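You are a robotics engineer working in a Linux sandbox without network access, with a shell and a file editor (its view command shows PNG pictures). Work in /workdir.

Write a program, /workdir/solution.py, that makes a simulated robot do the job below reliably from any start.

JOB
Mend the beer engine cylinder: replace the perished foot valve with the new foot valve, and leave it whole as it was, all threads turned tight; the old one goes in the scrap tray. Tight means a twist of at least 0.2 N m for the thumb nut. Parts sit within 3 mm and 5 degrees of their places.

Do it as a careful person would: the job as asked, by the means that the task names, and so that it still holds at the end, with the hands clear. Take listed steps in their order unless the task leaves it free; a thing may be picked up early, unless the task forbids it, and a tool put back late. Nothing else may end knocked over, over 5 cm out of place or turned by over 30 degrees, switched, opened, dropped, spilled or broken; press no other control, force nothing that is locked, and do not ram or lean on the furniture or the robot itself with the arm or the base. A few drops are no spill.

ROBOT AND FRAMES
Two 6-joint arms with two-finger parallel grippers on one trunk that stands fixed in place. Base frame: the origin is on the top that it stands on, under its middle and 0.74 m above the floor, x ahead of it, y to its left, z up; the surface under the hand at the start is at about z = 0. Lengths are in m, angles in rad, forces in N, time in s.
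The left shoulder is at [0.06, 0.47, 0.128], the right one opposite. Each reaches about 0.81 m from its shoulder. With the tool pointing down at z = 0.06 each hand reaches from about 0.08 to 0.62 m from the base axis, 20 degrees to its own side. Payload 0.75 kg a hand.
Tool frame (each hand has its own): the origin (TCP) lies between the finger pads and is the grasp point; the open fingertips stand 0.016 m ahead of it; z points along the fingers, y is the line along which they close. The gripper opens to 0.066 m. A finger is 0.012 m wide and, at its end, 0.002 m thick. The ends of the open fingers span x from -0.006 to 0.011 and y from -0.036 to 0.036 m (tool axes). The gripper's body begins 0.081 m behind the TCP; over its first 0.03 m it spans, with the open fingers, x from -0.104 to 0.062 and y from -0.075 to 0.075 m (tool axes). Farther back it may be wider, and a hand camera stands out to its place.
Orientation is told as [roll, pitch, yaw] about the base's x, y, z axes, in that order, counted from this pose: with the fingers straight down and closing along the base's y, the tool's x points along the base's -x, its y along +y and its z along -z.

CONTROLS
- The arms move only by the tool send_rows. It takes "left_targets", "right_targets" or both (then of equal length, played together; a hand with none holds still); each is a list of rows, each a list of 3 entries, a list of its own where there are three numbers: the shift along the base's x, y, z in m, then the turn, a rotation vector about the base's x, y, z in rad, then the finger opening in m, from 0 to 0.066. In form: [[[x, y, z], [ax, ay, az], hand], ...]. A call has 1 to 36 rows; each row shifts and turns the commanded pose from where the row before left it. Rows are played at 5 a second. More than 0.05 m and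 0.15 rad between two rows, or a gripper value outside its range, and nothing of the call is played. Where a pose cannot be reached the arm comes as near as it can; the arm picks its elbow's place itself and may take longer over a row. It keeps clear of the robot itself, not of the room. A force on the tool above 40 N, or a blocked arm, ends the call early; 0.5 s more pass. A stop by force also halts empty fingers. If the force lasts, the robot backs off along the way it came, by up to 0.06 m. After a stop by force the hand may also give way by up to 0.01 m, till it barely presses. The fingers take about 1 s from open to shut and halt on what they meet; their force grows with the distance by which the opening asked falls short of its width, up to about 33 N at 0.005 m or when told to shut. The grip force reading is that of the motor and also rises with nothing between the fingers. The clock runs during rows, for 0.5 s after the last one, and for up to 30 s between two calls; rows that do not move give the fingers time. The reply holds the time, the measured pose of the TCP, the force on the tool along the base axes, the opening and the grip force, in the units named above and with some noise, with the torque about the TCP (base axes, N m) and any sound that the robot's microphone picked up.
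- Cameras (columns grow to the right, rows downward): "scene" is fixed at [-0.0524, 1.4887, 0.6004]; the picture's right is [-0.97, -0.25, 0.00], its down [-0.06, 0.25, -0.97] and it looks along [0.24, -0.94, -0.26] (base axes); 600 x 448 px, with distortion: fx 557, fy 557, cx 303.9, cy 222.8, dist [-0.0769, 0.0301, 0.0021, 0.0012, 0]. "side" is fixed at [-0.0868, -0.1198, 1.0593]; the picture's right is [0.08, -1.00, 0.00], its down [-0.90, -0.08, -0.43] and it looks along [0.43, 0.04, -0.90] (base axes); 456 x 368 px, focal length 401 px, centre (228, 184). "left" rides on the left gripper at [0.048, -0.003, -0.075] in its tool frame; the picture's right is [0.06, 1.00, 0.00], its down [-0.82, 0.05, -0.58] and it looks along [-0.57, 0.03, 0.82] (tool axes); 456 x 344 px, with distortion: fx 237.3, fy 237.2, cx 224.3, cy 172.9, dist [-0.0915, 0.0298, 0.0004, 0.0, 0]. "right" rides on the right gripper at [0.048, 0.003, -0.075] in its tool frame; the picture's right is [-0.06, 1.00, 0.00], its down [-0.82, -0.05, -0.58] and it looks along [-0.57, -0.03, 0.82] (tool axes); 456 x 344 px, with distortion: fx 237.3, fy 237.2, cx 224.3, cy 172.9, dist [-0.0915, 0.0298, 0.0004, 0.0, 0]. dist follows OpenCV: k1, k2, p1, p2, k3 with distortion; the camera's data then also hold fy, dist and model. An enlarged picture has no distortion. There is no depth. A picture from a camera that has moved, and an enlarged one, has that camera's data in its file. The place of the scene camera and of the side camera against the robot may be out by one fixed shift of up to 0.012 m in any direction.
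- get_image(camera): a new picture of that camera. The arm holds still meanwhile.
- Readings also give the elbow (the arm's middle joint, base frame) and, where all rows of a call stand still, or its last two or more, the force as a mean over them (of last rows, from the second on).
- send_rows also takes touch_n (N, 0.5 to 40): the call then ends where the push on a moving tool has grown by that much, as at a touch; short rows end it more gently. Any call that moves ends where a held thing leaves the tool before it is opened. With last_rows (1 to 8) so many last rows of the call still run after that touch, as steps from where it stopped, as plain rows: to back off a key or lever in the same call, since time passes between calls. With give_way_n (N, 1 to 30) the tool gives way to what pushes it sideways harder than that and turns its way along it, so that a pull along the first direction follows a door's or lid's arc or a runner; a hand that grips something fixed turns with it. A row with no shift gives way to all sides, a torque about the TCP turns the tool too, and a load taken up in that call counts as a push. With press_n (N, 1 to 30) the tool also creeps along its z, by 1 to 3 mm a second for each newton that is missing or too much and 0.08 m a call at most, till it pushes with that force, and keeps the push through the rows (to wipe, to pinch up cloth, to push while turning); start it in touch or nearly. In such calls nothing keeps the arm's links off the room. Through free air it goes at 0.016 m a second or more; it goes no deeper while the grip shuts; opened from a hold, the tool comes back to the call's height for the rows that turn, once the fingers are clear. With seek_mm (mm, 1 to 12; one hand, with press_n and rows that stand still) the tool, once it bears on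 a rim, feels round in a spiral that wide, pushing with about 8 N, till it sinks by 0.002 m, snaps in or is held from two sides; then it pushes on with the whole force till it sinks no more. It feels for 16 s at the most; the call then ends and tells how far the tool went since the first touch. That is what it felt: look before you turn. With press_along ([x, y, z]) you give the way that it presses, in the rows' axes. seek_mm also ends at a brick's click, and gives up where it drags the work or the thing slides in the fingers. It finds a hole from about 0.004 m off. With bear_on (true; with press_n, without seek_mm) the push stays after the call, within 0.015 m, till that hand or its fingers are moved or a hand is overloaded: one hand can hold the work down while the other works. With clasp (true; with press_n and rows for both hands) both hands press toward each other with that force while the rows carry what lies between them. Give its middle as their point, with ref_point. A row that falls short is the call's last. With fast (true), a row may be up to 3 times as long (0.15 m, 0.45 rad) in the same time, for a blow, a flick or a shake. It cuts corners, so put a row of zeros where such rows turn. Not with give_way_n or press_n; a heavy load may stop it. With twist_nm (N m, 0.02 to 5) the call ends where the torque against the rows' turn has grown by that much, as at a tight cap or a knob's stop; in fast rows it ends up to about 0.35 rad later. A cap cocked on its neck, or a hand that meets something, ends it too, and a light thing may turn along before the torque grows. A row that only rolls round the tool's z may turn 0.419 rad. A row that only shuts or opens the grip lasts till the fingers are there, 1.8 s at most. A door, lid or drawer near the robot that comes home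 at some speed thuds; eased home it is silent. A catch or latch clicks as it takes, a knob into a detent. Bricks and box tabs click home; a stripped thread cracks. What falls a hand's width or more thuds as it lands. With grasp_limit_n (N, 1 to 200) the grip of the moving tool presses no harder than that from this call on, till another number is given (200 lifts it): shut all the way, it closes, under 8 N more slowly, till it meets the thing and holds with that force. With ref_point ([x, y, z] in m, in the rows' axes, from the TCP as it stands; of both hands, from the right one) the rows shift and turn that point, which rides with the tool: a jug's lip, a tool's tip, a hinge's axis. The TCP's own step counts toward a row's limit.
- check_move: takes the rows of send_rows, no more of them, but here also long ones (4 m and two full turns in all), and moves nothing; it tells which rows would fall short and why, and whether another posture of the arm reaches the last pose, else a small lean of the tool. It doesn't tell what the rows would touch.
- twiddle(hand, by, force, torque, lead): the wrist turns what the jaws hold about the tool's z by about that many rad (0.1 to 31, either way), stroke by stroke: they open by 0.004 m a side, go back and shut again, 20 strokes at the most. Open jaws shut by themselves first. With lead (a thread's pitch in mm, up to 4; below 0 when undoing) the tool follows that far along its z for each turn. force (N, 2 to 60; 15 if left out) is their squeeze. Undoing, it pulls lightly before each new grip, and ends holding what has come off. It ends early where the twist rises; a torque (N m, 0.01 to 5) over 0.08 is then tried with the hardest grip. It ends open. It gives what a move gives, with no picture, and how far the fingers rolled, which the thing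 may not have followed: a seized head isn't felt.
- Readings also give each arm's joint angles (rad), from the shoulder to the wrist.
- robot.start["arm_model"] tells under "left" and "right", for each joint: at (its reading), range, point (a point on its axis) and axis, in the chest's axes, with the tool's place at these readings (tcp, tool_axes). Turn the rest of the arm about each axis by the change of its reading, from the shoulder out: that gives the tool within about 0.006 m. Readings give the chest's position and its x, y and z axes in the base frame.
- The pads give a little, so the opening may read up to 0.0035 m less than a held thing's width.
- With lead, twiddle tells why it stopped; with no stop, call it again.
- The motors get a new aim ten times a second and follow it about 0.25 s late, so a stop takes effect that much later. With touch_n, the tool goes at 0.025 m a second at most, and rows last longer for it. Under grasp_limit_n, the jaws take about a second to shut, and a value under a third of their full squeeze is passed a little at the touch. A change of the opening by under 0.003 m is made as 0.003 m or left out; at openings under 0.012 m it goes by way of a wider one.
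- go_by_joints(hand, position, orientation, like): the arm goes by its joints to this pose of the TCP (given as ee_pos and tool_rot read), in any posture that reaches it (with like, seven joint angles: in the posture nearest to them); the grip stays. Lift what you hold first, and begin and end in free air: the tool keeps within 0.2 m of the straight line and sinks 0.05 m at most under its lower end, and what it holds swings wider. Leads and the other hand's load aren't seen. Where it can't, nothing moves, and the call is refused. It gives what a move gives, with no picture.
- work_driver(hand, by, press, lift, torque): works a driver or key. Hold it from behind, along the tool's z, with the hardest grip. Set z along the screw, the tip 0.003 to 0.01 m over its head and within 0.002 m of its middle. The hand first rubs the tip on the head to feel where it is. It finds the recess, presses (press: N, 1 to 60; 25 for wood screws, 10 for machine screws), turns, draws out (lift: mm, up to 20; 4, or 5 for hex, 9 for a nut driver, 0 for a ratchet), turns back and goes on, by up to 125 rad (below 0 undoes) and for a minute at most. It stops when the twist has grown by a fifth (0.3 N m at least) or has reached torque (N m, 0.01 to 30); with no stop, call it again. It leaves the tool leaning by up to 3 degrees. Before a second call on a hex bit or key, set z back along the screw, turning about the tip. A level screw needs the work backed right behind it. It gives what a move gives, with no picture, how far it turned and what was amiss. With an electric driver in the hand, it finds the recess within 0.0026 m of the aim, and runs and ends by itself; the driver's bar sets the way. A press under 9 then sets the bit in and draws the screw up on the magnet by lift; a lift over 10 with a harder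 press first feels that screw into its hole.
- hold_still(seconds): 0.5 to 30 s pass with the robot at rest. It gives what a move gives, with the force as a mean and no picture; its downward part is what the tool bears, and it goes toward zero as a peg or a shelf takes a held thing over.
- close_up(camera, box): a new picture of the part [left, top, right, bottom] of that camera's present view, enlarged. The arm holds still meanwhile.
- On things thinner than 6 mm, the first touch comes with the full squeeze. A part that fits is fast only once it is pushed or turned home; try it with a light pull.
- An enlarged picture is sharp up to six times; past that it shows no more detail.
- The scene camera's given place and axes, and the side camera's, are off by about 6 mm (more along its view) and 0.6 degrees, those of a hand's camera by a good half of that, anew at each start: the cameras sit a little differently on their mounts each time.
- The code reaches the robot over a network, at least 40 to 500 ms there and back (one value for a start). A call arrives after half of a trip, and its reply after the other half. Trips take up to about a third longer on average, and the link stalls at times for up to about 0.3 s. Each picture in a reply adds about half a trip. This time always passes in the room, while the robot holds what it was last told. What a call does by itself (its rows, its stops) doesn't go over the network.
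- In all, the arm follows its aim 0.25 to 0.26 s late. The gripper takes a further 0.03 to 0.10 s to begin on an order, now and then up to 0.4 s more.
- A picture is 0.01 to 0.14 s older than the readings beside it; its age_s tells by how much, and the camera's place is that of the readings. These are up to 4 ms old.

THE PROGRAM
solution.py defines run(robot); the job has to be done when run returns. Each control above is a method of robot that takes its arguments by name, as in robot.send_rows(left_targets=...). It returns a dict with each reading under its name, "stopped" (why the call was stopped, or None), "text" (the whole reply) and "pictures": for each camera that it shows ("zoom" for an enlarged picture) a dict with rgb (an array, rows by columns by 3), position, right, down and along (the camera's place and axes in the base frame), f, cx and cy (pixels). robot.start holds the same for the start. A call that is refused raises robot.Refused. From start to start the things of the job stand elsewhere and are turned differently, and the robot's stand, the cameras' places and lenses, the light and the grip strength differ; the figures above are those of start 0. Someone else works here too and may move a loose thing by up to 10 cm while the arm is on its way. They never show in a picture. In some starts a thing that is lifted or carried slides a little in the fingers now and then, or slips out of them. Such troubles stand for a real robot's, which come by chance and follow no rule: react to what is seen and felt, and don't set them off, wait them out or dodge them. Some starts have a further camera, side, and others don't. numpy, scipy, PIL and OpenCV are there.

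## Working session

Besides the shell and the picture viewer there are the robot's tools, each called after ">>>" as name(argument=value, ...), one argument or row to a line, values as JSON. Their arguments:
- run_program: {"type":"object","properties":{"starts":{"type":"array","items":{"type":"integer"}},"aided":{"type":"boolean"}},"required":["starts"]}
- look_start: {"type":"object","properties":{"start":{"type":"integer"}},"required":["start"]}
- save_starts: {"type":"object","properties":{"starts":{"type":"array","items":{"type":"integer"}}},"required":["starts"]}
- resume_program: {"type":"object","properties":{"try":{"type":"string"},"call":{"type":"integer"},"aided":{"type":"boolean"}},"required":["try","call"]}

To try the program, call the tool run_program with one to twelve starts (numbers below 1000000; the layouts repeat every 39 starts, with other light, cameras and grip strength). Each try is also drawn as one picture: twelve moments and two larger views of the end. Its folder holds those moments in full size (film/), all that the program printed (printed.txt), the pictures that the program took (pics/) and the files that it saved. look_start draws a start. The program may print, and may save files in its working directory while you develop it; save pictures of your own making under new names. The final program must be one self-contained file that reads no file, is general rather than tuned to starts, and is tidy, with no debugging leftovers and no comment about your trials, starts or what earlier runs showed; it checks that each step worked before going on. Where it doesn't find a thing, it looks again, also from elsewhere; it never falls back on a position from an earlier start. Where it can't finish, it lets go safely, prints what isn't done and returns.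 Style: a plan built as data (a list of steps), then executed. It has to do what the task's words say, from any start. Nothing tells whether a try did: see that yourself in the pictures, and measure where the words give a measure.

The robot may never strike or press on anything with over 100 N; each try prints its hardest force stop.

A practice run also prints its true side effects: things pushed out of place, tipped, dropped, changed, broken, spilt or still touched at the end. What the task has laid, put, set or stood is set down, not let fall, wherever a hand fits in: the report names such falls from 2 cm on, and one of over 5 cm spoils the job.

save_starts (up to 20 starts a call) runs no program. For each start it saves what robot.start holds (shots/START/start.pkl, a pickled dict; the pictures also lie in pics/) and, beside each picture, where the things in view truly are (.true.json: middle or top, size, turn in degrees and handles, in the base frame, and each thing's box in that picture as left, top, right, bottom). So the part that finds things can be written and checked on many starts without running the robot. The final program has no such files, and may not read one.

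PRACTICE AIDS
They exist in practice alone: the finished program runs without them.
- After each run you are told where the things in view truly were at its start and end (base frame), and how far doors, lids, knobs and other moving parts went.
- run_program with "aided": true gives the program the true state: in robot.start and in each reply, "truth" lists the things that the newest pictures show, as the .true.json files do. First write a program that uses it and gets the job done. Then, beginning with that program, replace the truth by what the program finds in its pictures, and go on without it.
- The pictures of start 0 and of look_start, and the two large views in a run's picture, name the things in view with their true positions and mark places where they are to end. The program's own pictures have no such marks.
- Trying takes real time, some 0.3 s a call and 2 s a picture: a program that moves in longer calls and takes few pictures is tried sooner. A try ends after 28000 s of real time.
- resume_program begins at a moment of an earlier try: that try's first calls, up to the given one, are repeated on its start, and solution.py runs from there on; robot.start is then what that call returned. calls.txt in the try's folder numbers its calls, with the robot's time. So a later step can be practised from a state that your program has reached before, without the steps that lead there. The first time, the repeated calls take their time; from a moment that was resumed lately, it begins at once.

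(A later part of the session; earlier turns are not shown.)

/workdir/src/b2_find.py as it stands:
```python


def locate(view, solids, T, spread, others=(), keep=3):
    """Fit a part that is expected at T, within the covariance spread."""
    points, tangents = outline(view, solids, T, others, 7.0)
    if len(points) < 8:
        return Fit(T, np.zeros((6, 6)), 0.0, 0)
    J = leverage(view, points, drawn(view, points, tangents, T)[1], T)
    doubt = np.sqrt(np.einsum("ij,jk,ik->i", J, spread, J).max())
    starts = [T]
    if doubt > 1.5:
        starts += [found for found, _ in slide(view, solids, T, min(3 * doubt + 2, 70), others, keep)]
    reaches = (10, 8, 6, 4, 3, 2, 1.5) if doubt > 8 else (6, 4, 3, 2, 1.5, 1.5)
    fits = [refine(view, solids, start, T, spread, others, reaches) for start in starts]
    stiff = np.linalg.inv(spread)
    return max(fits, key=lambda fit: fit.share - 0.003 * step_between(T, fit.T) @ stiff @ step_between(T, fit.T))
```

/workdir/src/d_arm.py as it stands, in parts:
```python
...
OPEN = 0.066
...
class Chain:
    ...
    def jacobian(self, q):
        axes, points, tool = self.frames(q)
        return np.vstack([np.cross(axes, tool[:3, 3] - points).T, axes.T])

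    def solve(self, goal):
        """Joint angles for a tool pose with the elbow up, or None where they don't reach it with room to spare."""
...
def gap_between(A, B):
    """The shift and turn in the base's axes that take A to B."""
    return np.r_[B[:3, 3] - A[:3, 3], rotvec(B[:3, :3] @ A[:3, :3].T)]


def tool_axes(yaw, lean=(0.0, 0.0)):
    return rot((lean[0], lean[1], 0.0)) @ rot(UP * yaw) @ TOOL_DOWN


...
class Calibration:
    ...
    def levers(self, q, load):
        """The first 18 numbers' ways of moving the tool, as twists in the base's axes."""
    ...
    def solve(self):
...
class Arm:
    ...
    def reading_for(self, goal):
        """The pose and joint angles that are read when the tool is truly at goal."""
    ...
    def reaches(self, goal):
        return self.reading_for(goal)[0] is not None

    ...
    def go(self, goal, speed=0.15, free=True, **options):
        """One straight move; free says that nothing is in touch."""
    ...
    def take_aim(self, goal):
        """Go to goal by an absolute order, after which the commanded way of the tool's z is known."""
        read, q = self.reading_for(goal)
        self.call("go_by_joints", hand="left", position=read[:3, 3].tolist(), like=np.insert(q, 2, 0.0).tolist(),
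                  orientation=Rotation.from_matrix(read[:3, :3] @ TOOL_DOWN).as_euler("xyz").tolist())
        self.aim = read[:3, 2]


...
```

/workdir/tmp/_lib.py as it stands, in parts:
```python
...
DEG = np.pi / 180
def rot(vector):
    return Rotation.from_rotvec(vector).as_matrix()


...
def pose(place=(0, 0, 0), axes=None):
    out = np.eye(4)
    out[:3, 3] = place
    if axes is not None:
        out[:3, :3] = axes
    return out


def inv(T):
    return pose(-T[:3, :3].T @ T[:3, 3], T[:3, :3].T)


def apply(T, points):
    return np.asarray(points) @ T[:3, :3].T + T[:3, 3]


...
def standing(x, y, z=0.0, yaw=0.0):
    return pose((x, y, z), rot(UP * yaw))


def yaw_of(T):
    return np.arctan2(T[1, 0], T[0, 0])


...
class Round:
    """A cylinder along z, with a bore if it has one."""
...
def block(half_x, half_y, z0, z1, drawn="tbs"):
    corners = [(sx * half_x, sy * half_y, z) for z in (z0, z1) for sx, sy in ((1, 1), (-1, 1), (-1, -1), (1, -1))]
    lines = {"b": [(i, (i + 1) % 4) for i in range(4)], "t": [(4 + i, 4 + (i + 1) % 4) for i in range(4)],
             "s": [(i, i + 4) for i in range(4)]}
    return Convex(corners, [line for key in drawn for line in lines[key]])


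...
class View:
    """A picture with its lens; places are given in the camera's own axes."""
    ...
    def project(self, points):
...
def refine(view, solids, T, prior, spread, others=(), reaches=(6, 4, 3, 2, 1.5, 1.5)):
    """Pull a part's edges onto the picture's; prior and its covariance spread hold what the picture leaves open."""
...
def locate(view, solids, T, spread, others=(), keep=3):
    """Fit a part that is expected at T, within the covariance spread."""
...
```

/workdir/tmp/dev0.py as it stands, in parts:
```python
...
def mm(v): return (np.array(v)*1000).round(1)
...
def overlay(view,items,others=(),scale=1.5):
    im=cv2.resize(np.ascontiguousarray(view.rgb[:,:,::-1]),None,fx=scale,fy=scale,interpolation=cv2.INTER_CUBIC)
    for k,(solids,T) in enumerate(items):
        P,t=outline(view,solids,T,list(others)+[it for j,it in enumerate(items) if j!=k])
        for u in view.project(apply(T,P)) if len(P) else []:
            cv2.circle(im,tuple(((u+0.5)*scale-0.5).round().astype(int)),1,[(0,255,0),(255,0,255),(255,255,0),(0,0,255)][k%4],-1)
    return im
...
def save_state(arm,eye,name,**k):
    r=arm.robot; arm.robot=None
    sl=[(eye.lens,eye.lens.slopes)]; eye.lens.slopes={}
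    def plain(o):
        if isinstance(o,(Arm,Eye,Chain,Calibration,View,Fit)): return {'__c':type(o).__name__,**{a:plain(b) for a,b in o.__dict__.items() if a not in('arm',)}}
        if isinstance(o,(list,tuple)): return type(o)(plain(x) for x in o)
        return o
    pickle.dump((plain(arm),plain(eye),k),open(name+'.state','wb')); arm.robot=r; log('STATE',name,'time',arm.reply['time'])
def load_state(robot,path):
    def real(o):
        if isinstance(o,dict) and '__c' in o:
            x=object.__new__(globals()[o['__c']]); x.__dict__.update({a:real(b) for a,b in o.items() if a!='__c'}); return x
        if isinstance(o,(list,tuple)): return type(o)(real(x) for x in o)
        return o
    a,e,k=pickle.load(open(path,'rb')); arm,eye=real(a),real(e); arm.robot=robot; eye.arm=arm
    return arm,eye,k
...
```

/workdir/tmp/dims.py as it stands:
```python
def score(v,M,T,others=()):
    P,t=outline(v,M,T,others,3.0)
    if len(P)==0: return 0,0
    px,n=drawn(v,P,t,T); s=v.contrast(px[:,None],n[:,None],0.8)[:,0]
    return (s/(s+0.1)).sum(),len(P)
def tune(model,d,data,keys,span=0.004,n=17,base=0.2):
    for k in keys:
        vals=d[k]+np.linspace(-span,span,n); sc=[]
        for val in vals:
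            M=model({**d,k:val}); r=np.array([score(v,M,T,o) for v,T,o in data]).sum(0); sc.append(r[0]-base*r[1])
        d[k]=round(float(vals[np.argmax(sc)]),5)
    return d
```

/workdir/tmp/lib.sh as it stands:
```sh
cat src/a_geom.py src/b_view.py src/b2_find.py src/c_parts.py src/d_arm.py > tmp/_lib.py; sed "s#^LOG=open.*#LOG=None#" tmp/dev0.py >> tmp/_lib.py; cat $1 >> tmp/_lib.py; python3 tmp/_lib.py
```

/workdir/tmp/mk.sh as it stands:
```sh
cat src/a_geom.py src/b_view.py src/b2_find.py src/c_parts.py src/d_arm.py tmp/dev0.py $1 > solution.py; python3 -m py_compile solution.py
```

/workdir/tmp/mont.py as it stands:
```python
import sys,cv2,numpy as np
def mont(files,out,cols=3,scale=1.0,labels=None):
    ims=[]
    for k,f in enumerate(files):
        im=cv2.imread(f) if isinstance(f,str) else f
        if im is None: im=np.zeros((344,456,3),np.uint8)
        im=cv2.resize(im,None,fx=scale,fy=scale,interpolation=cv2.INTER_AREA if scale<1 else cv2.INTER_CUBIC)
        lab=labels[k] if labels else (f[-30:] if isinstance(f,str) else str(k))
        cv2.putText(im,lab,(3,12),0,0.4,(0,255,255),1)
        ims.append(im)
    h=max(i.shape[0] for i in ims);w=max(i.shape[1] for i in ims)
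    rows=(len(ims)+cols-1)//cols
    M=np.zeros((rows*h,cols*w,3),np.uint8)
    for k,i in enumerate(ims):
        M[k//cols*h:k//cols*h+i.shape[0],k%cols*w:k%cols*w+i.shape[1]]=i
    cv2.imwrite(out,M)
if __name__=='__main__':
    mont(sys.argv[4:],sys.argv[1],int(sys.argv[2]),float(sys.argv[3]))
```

View /workdir/tmp/m.png

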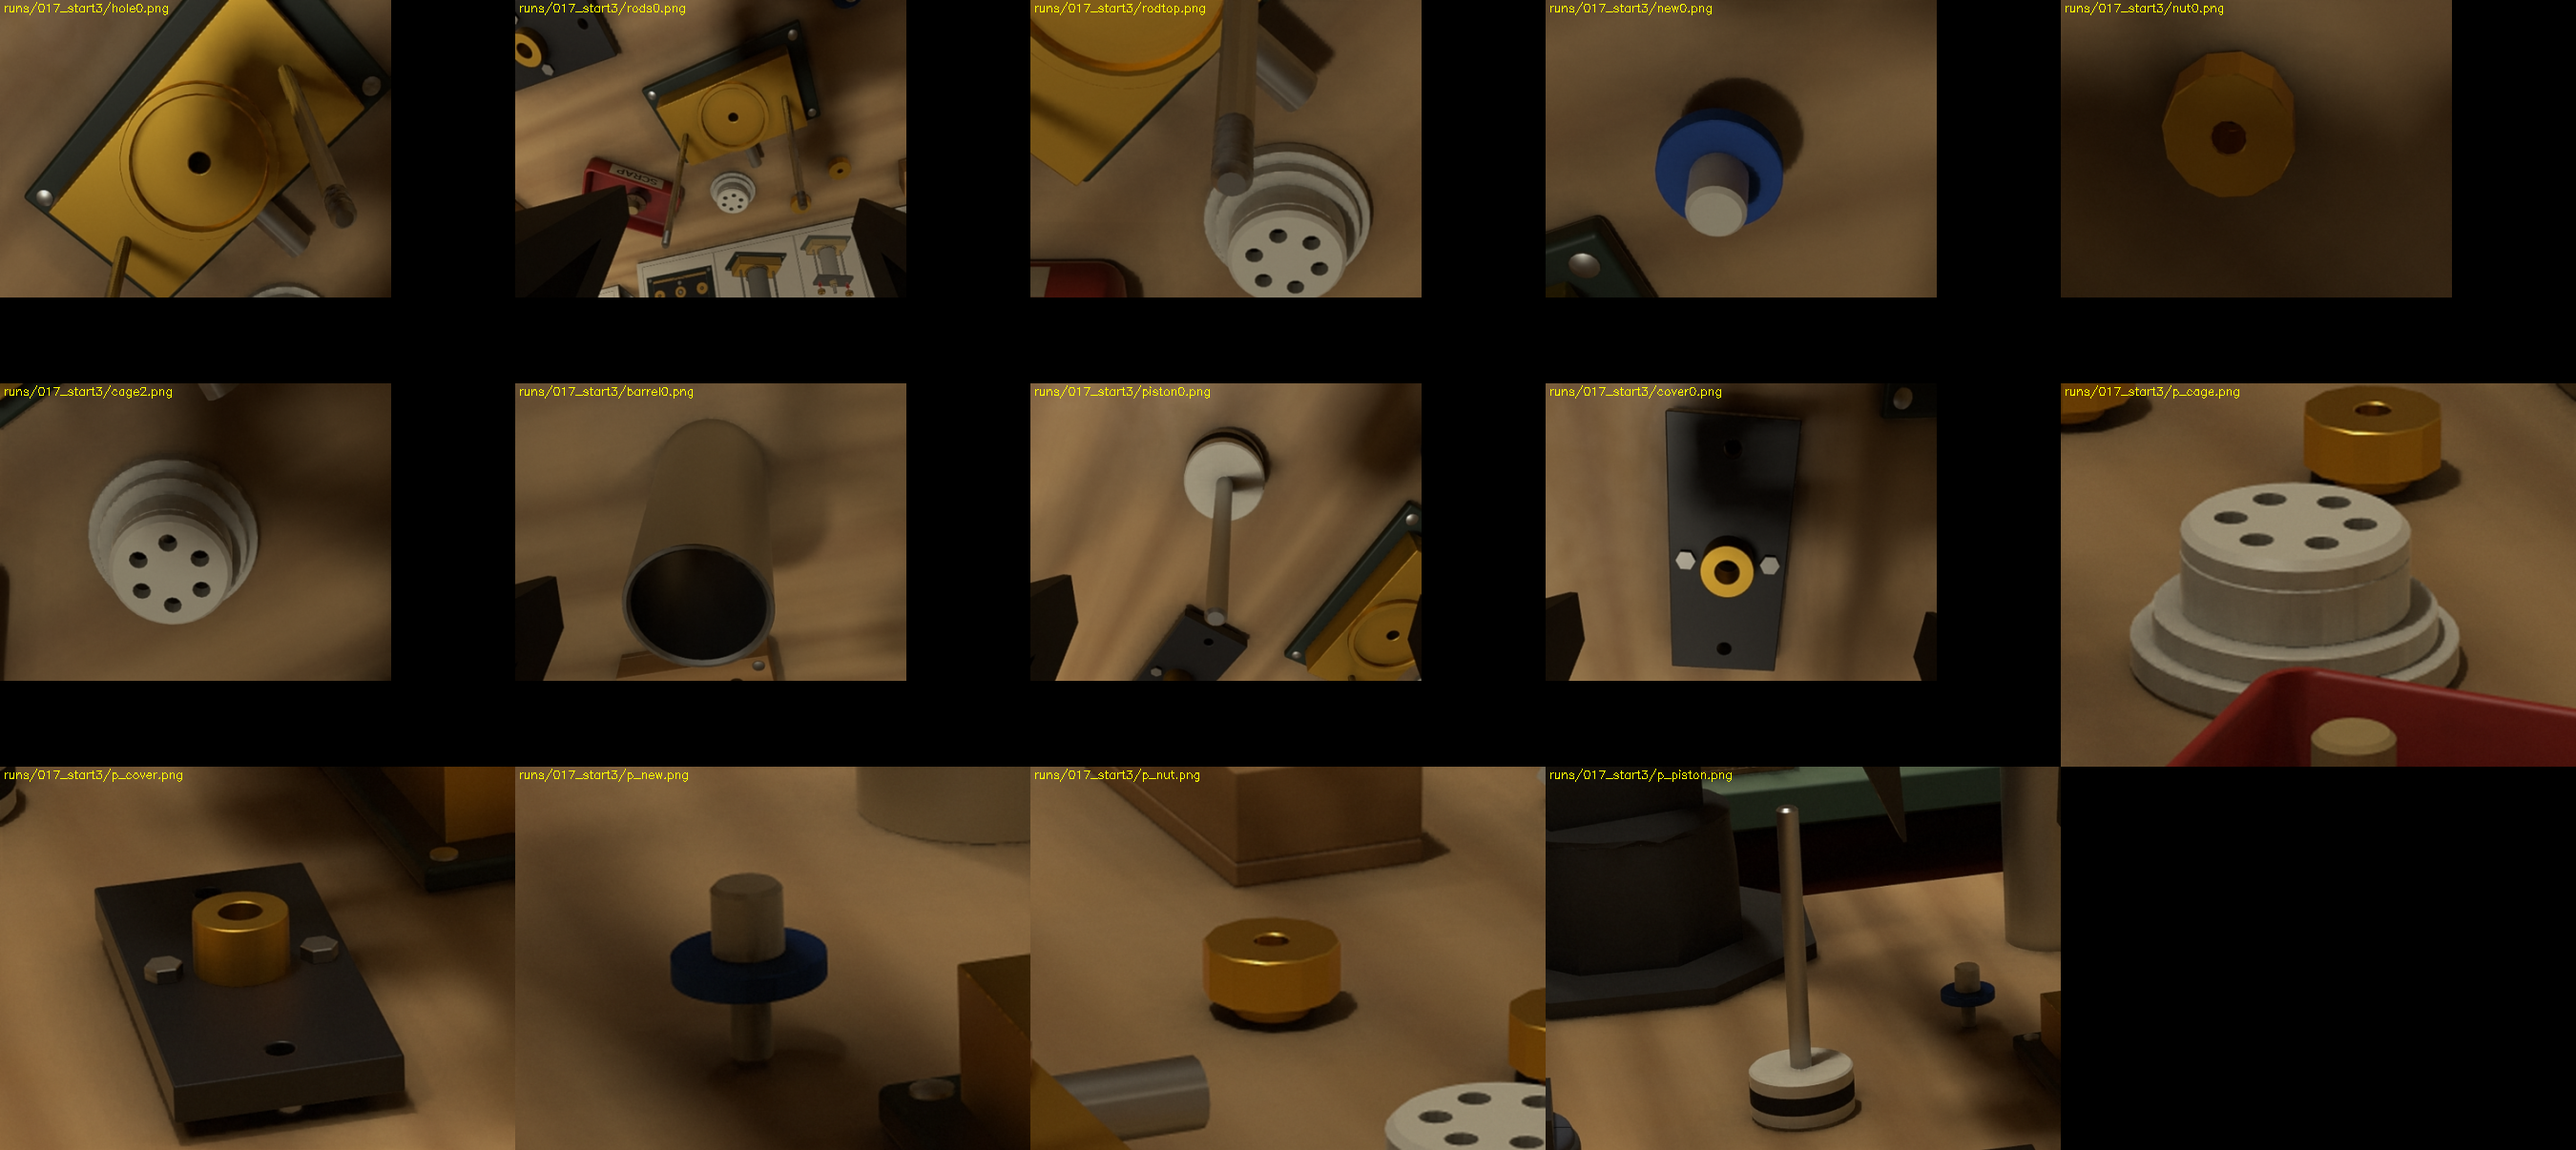

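```bash
cd /workdir && cat > tmp/e13.py <<'EOF'
def run(robot):
    arm,eye,_=load_state(robot,'/workdir/runs/016_start3/G.state'); B=arm.cal.base; arm.reply=robot.start; arm.asked=OPEN
    data=[]; cmd=[None]; rows0=arm.rows
    def rows(steps,**k):
        q0=arm.q; st=rows0(steps,**k)
        if cmd[0] is not None:
            for s in steps: cmd[0]=pose(cmd[0][:3,3]+s[:3],rot(s[3:])@cmd[0][:3,:3])
            data.append((q0,arm.q,cmd[0],arm.read,np.array(steps),st)); pickle.dump(data,open('cmd.pkl','wb'))
        return st
    arm.rows=rows
    G=pose((0.3,0.3,0.27),tool_axes(-0.8)); cmd[0]=arm.reading_for(G)[0]; arm.take_aim(G); data.append((arm.q,arm.q,cmd[0],arm.read,np.zeros((1,6)),None))
    arm.rows([np.zeros(6)]*2)
    rng=np.random.default_rng(0)
    for k in range(50):
        a=rng.uniform(-1.3,0.1); r=rng.uniform(0.17,0.47); G=pose((0.06+r*np.cos(a),0.47+r*np.sin(a),rng.uniform(0.22,0.3)),tool_axes(rng.uniform(-2,0.5),rng.normal(size=2)*0.05))
        if arm.reaches(G): arm.go(G,0.18)
    arm.go(pose((0.3,0.3,0.27),tool_axes(-0.8))); del arm.rows
    save_state(arm,eye,'I')
EOF
sh tmp/mk.sh tmp/e13.py
```

```text
(no output)
```

>>> resume_program(
  try="runs/017_start3",
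  call=444,
)

```text
start 3: the program ran to its end; ended at 716 s after 53 calls; force stops 0; side effects: none; picture: runs/018_start3/film.png
truly, at the start (base frame, m): foot valve middle [0.226, 0.297, 0.017], turned 22.0 degrees; steel barrel middle [0.295, 0.186, 0.097], turned -84.0 degrees; piston middle [0.295, 0.186, 0.136], turned -84.0 degrees; top cover middle [0.295, 0.186, 0.165], turned -84.0 degrees; thumb nut middle [0.29, 0.236, 0.172], turned -84.0 degrees; thumb nut middle [0.3, 0.136, 0.172], turned -84.0 degrees; scrap tray top [0.375, 0.03, 0.004], turned -129.0 degrees; tasting glass middle [0.342, -0.619, 0.035], turned 96.0 degrees; tasting glass middle [0.43, -0.609, 0.035], turned 96.0 degrees; tasting glass middle [0.517, -0.6, 0.035], turned 96.0 degrees; coil spring middle [0.355, -0.21, 0.037], turned 96.0 degrees; valve spindle middle [0.413, -0.204, 0.043], turned 96.0 degrees; red miniature middle [0.525, -0.684, 0.053], turned -84.0 degrees; leaflet middle [0.591, 0.177, 0.133], turned -87.0 degrees; sealing ring middle [0.349, -0.152, 0.033], turned 96.0 degrees
truly, at the end (base frame, m): foot valve middle [0.226, 0.297, 0.017], turned 22.0 degrees; valve cage middle [0.403, 0.153, 0.013], turned -85.0 degrees; steel barrel middle [0.297, 0.429, 0.058], turned -44.0 degrees; piston middle [0.132, 0.206, 0.076], turned -89.0 degrees; top cover middle [0.195, 0.038, 0.016], turned -89.0 degrees; thumb nut middle [0.401, 0.282, 0.007], turned -81.0 degrees; thumb nut middle [0.443, 0.231, 0.007], turned -155.0 degrees; perished foot valve middle [0.374, 0.037, 0.021], turned -83.0 degrees; scrap tray top [0.376, 0.028, 0.004], turned -129.0 degrees; tasting glass middle [0.342, -0.619, 0.035], turned 96.0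 degrees; tasting glass middle [0.43, -0.609, 0.035], turned 96.0 degrees; leaflet middle [0.591, 0.177, 0.133], turned -87.0 degrees; tasting glass middle [0.517, -0.6, 0.035], turned 96.0 degrees; scrap tray middle [0.376, 0.028, 0.013], turned -129.0 degrees; coil spring middle [0.355, -0.21, 0.037], turned 96.0 degrees; valve spindle middle [0.413, -0.204, 0.043], turned 96.0 degrees
```

```bash
cd /workdir && cat > tmp/t9.py <<'EOF'
arm,eye,_=load_state(None,'runs/018_start3/I.state')
data=pickle.load(open('runs/018_start3/cmd.pkl','rb')); ch=arm.chain
O=[];D=[];TQ=[]
for q0,q,cmd,read,steps,st in data:
    J=ch.jacobian(q); o=np.linalg.solve(J,gap_between(read,cmd)); last=np.linalg.solve(J,steps[-1])
    L=arm.cal.levers(q,0); tq=np.r_[0,[L[3:,6+j]@L[3:,1+j] for j in range(4)],0]
    O.append(o);D.append(np.where(np.abs(last)>0.006,np.sign(last),0));TQ.append(tq)
O,D,TQ=np.array(O),np.array(D),np.array(TQ)
print((O[:4]*1000).round(1), len(O))
for j in range(6):
    k=D[:,j]!=0; A=np.c_[D[k,j],TQ[k,j],np.ones(k.sum())]; x=np.linalg.lstsq(A,O[k,j],rcond=None)[0]
    print(j,k.sum(),'play,perNm,const',(x*1000).round(2),'rms',((A@x-O[k,j]).std()*1000).round(2),'tq',TQ[k,j].min().round(2),TQ[k,j].max().round(2))
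    if 1<=j<=4:
        A=np.c_[D[k,j],D[k,j]*np.abs(TQ[k,j]),TQ[k,j],np.ones(k.sum())]; x=np.linalg.lstsq(A,O[k,j],rcond=None)[0]; print('    ',(x*1000).round(2),((A@x-O[k,j]).std()*1000).round(2))
EOF
sh tmp/lib.sh tmp/t9.py
```

```text
[[  5.1 -17.1  -3.1  -0.4   4.7 -12.7]
 [  4.5 -15.7  -4.3   0.3   3.2  -4.1]
 [ -6.6 -14.7   2.    1.1  -2.6  -7.3]
 [  8.4  -8.2 -15.   -2.3   0.2  11. ]] 53
0 49 play,perNm,const [ 6.44  0.   -0.55] rms 4.18 tq 0.0 0.0
1 50 play,perNm,const [ 7.75 -2.35 -5.68] rms 3.88 tq 1.36 7.11
     [ 5.32  0.7  -2.74 -4.87] 3.81
2 49 play,perNm,const [  8.7  -38.32 134.92] rms 6.34 tq 3.15 3.66
     [-123.29   37.59  -14.08   49.08] 5.95
3 29 play,perNm,const [ 2.56 -6.36 -0.89] rms 1.99 tq -0.05 0.13
     [ 2.75 -4.48 -8.12 -0.9 ] 1.98
4 41 play,perNm,const [ 2.34 24.96 -6.92] rms 5.07 tq -0.06 0.13
     [ 1.97 14.38 27.65 -6.99] 5.06
5 49 play,perNm,const [9.75 0.   1.04] rms 4.58 tq 0.0 0.0
```

```bash
cd /workdir && cat >> tmp/t9.py <<'EOF'
play=np.array([6.4,7.7,8.7,2.5,2.3,9.7])
for i in range(0,53,2):
    q0,q,cmd,read,steps,st=data[i]; J=ch.jacobian(q)
    print(i,(O[i]*1000-play*D[i]).round(0),(np.linalg.solve(J,steps[-1])*1000).round(0),q[1:3].round(2),mm(gap_between(read,cmd)[:3]))
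EOF
sh tmp/lib.sh tmp/t9.py | tail -27
```

```text
0 [  5. -17.  -3.  -0.   5. -13.] [-0.  0. -0. -0.  0. -0.] [-0.19  1.67] [-3.   0.4  6. ]
2 [-0. -7. -7.  1. -0.  2.] [ -26.  -11.   23.    1.   -9. -143.] [-0.36  1.95] [-0.7  1.8  3. ]
4 [ -7.  -5. -10.   1.   4.  -6.] [ -46.  -35.   18.   -3.   18. -165.] [-0.57  1.9 ] [-2.9  2.5  2.6]
6 [  2. -16.  -0.  -2.  -3.  -2.] [-25.   9. -25.   1.  18.  95.] [-0.19  1.53] [0.4 1.5 5. ]
8 [  2. -20.   2.  -1.  -8.   0.] [  21.  121. -219.   14.   99.  -81.] [0.37 0.84] [-2.4 -3.1  6.9]
10 [  3. -12. -11.   1.   1.   4.] [ 34.  63. -99.  -3.  26. -90.] [0.26 1.06] [-3.5 -2.9  7.6]
12 [  8. -14.  -6.   0.  -1.  11.] [ -14.   20.   10.   -6.  -16. -116.] [-0.42  2.01] [-0.3  0.3  0.7]
14 [  8. -30.  12.  -1. -10.   4.] [-37.  11. -23. -23.   5.  69.] [0.38 0.94] [-1.2  1.   9.3]
16 [  4. -20.   4.  -1.  -7.   5.] [  55.   77. -100.   11.   34.  176.] [0.17 1.22] [-2.6 -3.3  5.7]
18 [  4. -21.   3.  -5.  -4.   6.] [  64.  101. -176.  -14.   76.   43.] [0.37 0.85] [-3.6 -0.5  8. ]
20 [ -1. -19.   5.   1. -12.   5.] [ 82.  52. -74.   0.  19. -27.] [0.09 1.31] [-1.9 -1.7  5.3]
22 [ -2. -26.  11.  -3.  -4.   3.] [ 56.   7.  -7.  -5.  -3. 168.] [-0.19  1.56] [-2.   1.6  4.8]
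24 [ -7. -17.   2.   1. -10.  -6.] [  28.   96. -114.  -17.   30.   98.] [-0.06  1.61] [1.8 0.4 5.2]
26 [ -5. -15.  -3.  -4.  -6.   2.] [  50.   87. -107.   -6.    5.  112.] [0.23 1.32] [ 2.  -1.8  6.7]
28 [ -9.  -7.  -4.   1.  -4. -10.] [-110.   40.  -43.   -5.    2. -233.] [-0.51  1.86] [2.4 3.  3.7]
30 [ -8. -16.   0.   3.  -7.  -5.] [-49. -21.  32.  -6. -14.  74.] [-0.08  1.59] [-2.5  4.8  4.8]
32 [-13. -11.   3.   2. -11.  -3.] [  -4.  -70.   77.    6.    9. -110.] [-0.36  1.92] [-2.5  2.8  1.1]
34 [ -2. -11.   2.  -3.  -6.   1.] [-55. -96.  47.   6.  37. -58.] [-0.52  1.8 ] [-2.3  3.6  0.6]
36 [ -5. -19.   6.   0.  -7.  -3.] [ 81.  40. -81.   7.  38.  35.] [-0.01  1.34] [-0.9 -0.5  4.7]
38 [ -1. -17.   3.   1. -13.  -1.] [ -74.   86. -134.    9.   55. -123.] [0.16 1.16] [1.3 2.4 5.3]
40 [ -6. -13.   1.   0.  -8.  -3.] [ 14. -11.  11.   9.   0. 136.] [-0.18  1.67] [-2.8  0.3  3.4]
42 [  1. -15.   6.  -1. -12.   1.] [-102.   35.  -47.  -14.   36. -211.] [-0.1   1.49] [1.4 2.  2.8]
44 [ -3. -15.  12.   1. -10.  -1.] [-128.  -16.   -3.   21.   22. -209.] [-0.17  1.55] [-2.1  3.8  3.2]
46 [  2.  -9.   6.  -2. -12.   7.] [ 81. -35.  43.  13. -13. -28.] [-0.52  1.98] [-2.2 -0.7 -0.9]
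48 [  1. -16.  -2.  -2.  -8.  -2.] [ -58.  102. -154.    6.   55.  -96.] [0.36 0.98] [1.1 2.7 6.8]
50 [ 2. -9.  1. -3. -4. -4.] [179. -31.  14.  -3.  52.  57.] [-0.56  1.98] [-2.8  1.8  0.3]
52 [ -1. -19.   6.   0.  -6.  -4.] [ -85.  -36.   36.    1.   -0. -182.] [-0.2   1.64] [-3.1  4.8  3.5]
```

```bash
cd /workdir && cat >> tmp/dev0.py <<'EOF'
def loadview(path):
    d,k=pickle.load(open(path,'rb')); v=object.__new__(View); v.__dict__.update(d); v.slopes={}; return v,k
EOF
cat tmp/dims.py > tmp/t10.py; cat >> tmp/t10.py <<'EOF'
import sys; sys.path.insert(0,'tmp')
R17='runs/017_start3/'
def cage(d): return [Round(0.028,0,d['h1'],drawn='tb'),Round(d['r2'],d['h1'],d['h2'],drawn='tb'),Round(d['r3'],d['h2'],d['h3'],drawn='ts')]+[Round(d['rh'],0.0259,0.026,at=(d['rc']*np.cos(a),d['rc']*np.sin(a)),drawn='t') for a in np.arange(6)*np.pi/3]
def valve(d): return [Round(d['rs'],0.001,d['z0'],drawn='s'),Round(0.014,d['z0'],d['z1']),Round(d['rk'],d['z1'],d['zk']),Round(d['rt'],d['zk'],0.034,drawn='t')]
def nut(d): return [Round(d['rc'],0,d['z0'],drawn='bs'),Round(d['r'],d['z0'],0.014,bore=d['b'],drawn='tbsi')]
def piston(d): return [Round(0.0245,d['c'],d['z0'],drawn='tbs'),Round(0.0245,d['z0'],d['z1'],drawn='ts'),Round(0.0245,d['z1'],d['z2'],drawn='ts'),Round(d['r'],d['z2'],d['zt'],drawn='s'),Round(d['rt'],d['zt'],0.152,drawn='t')]
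def cover(d): return [block(0.029,0.063,0.006,0.016),Round(d['rb'],0.016,0.032,bore=d['b'],drawn='tis')]+[Round(d['rh'],0.0159,0.016,at=(0,y),drawn='t') for y in(-.05,.05)]+[Round(d['rx'],0.016,d['zx'],at=(x,0),drawn='t') for x in(-d['x'],d['x'])]
def barrel(d): return [Round(0.028,0,0.115,bore=d['b'],drawn='tbsi')]
jobs={'cage':(cage,dict(h1=.006,r2=.0245,h2=.012,r3=.0195,h3=.0245,rh=.003,rc=.012),'cage2','p_cage',(0.403,0.153),np.arange(0,60,10)),
'valve':(valve,dict(rs=.004,z0=.016,z1=.021,rk=.0065,zk=.033,rt=.0055),'new0','p_new',(0.226,0.297),[0]),
'nut':(nut,dict(rc=.007,z0=.004,r=.0127,b=.0033),'nut0','p_nut',(0.401,0.282),[0]),
'piston':(piston,dict(c=.0015,z0=.007,z1=.017,z2=.0225,r=.005,zt=.1505,rt=.0035),'piston0','p_piston',(0.132,0.206),[0]),
'cover':(cover,dict(rb=.0125,b=.0058,rh=.0037,rx=.0043,zx=.02,x=.02),'cover0','p_cover',(0.195,0.038),[1]),
'barrel':(barrel,dict(b=.025),'barrel0',None,(0.297,0.429),[0])}
for name,(model,d,h,s,xy,yaws) in jobs.items():
    v,_=loadview(R17+h+'.pkl'); views=[(v,v.T,np.diag(np.array([.003,.003,.0003,.002,.002,.1])**2))]
    if s: w=View(pickle.load(open(R17+s+'.pkl','rb'))[0]); views.append((w,w.told,np.diag(np.array([.012,.012,.012,.005,.005,.1])**2)))
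    Ts=[]
    for v,C,sp in views:
        Ts.append(max([locate(v,model(d),inv(C)@standing(*xy,0,y*DEG),sp) for y in yaws],key=lambda f:f.share).T)
    for it in range(3):
        d=tune(model,d,[(v[0],T,()) for v,T in zip(views,Ts)],list(d),span=[.002,.001,.0005][it],n=21)
        fs=[refine(v,model(d),T,inv(C)@standing(*xy,0,yaw_of(C@T)),sp) for (v,C,sp),T in zip(views,Ts)]; Ts=[f.T for f in fs]
    print(name,{k:round(x*1000,2) for k,x in d.items()},[round(f.share,2) for f in fs],mm((views[0][1]@Ts[0])[:3,3]))
    for k,((v,C,sp),T) in enumerate(zip(views,Ts)): cv2.imwrite(f'tmp/o_{name}{k}.png',overlay(v,[(model(d),T)],scale=1.0))
EOF
rm -f tmp/o_*; sh tmp/lib.sh tmp/t10.py; python3 tmp/mont.py tmp/m.png 4 1 tmp/o_*.png
```

```text
cage {'h1': 5.7, 'r2': 24.25, 'h2': 10.65, 'r3': 19.6, 'h3': 24.65, 'rh': 2.9, 'rc': 11.05} [0.72, 0.57] [400.5 142.2   0. ]
valve {'rs': 3.55, 'z0': 16.0, 'z1': 21.0, 'rk': 6.5, 'zk': 32.95, 'rt': 5.55} [0.73, 0.59] [226.6 289.4  -0. ]
nut {'rc': 7.4, 'z0': 3.95, 'r': 12.5, 'b': 3.6} [0.55, 0.63] [400.5 271.7   0. ]
piston {'c': 1.55, 'z0': 7.65, 'z1': 16.4, 'z2': 22.75, 'r': 5.0, 'zt': 150.75, 'rt': 3.65} [0.81, 0.87] [130.7 200.2  -0. ]
cover {'rb': 12.65, 'b': 5.8, 'rh': 3.8, 'rx': 4.7, 'zx': 19.95, 'x': 20.65} [0.77, 0.74] [191.3  31.5   0.4]
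barrel {'b': 25.05} [0.47] [298.5 420.1  -0.2]
```

View /workdir/tmp/m.png

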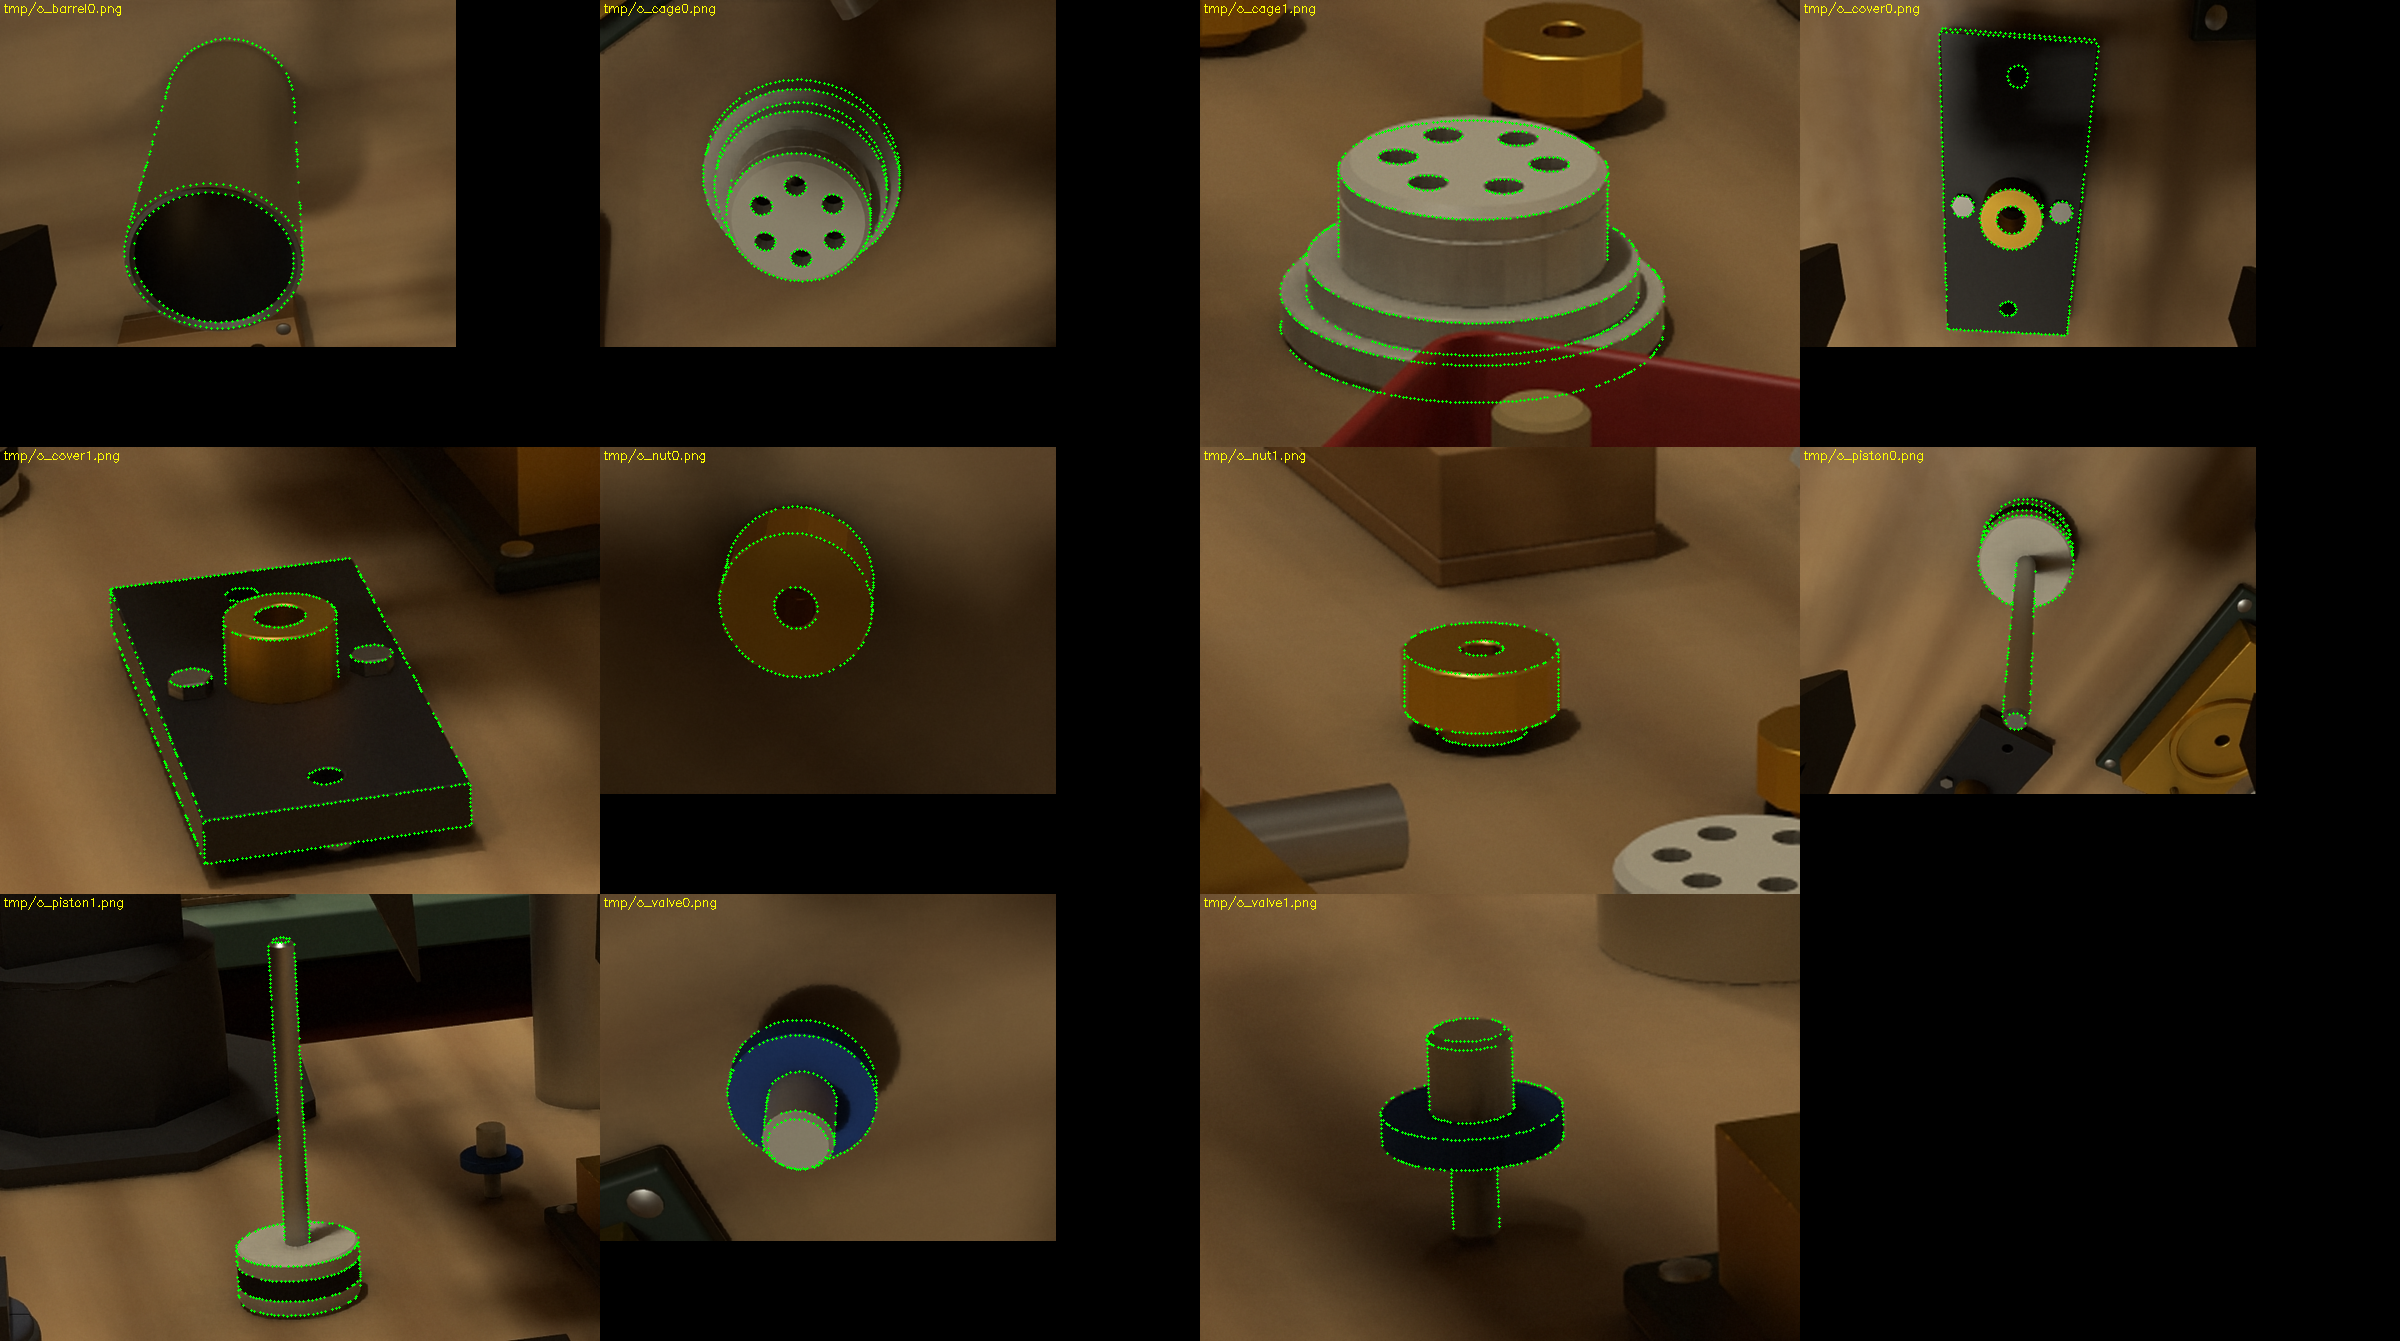

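```bash
cd /workdir && cat > tmp/t11.py <<'EOF'
import json
def truths(k):
    out={}
    for cam in('side','scene','left'):
        for t in (lambda j: j if isinstance(j,list) else j.get('things',j))(json.load(open(f'shots/{k}/pics/000_{cam}.true.json'))):
            if 'centre' in t: out.setdefault(t['name'],[]).append(t)
    return out
acc=[];acc2=[]
for k in range(39):
    s=pickle.load(open(f'shots/{k}/start.pkl','rb')); t=truths(k); c=t['top cover'][0]; W=standing(*c['centre'][:2],0,(c['yaw']+90)*DEG)
    lf=min(t['leaflet'],key=lambda l:abs(l['centre'][1]-0.2)); tr=t['scrap tray'][0]; nv=t['foot valve'][0]
    r=lambda p:round(np.hypot(p[0]-.06,p[1]-.47),2)
    if k<39: print(k,'cyl',c['centre'][:2],c['yaw']+90,r(c['centre']),'leaf',mm(apply(inv(W),lf['centre']))[:2].round(),lf['yaw']-c['yaw'],'tray',mm(apply(inv(W),tr['centre']))[:2].round(),r(tr['centre']),'valve',mm(apply(inv(W),nv['centre']))[:2].round(),r(nv['centre']))
    v=View(s['pictures']['side'])
    for F,A in((W,acc),(standing(0.27,0.18),acc2)):
        g=np.stack(np.meshgrid(np.arange(0.4,-0.4,-0.0016),np.arange(0.4,-0.35,-0.0016)),-1)[...,::-1].reshape(-1,2)
        u=v.project(apply(inv(v.told)@F,np.c_[g,0*g[:,0]+0.01])).astype(np.float32).reshape(-1,500,2)
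        im=cv2.remap(v.rgb,u[...,0],u[...,1],cv2.INTER_LINEAR).astype(float); A.append(im/im.mean()*90)
print(lf)
cv2.imwrite('tmp/m.png',np.hstack([np.median(acc,0),np.median(acc2,0),acc2[5],acc2[18]])[:,:,::-1].clip(0,255))
EOF
sh tmp/lib.sh tmp/t11.py
```

```text
0 cyl [0.3, 0.162] -4.0 0.39 leaf [ 314. -523.] 0.0 tray [117. -40.] 0.5 valve [166.  69.] 0.48Traceback (most recent call last):
  File "/workdir/tmp/_lib.py", line 813, in <module>
    lf=min(t['leaflet'],key=lambda l:abs(l['centre'][1]-0.2)); tr=t['scrap tray'][0]; nv=t['foot valve'][0]
                                                                  ~^^^^^^^^^^^^^^
KeyError: 'scrap tray'
```

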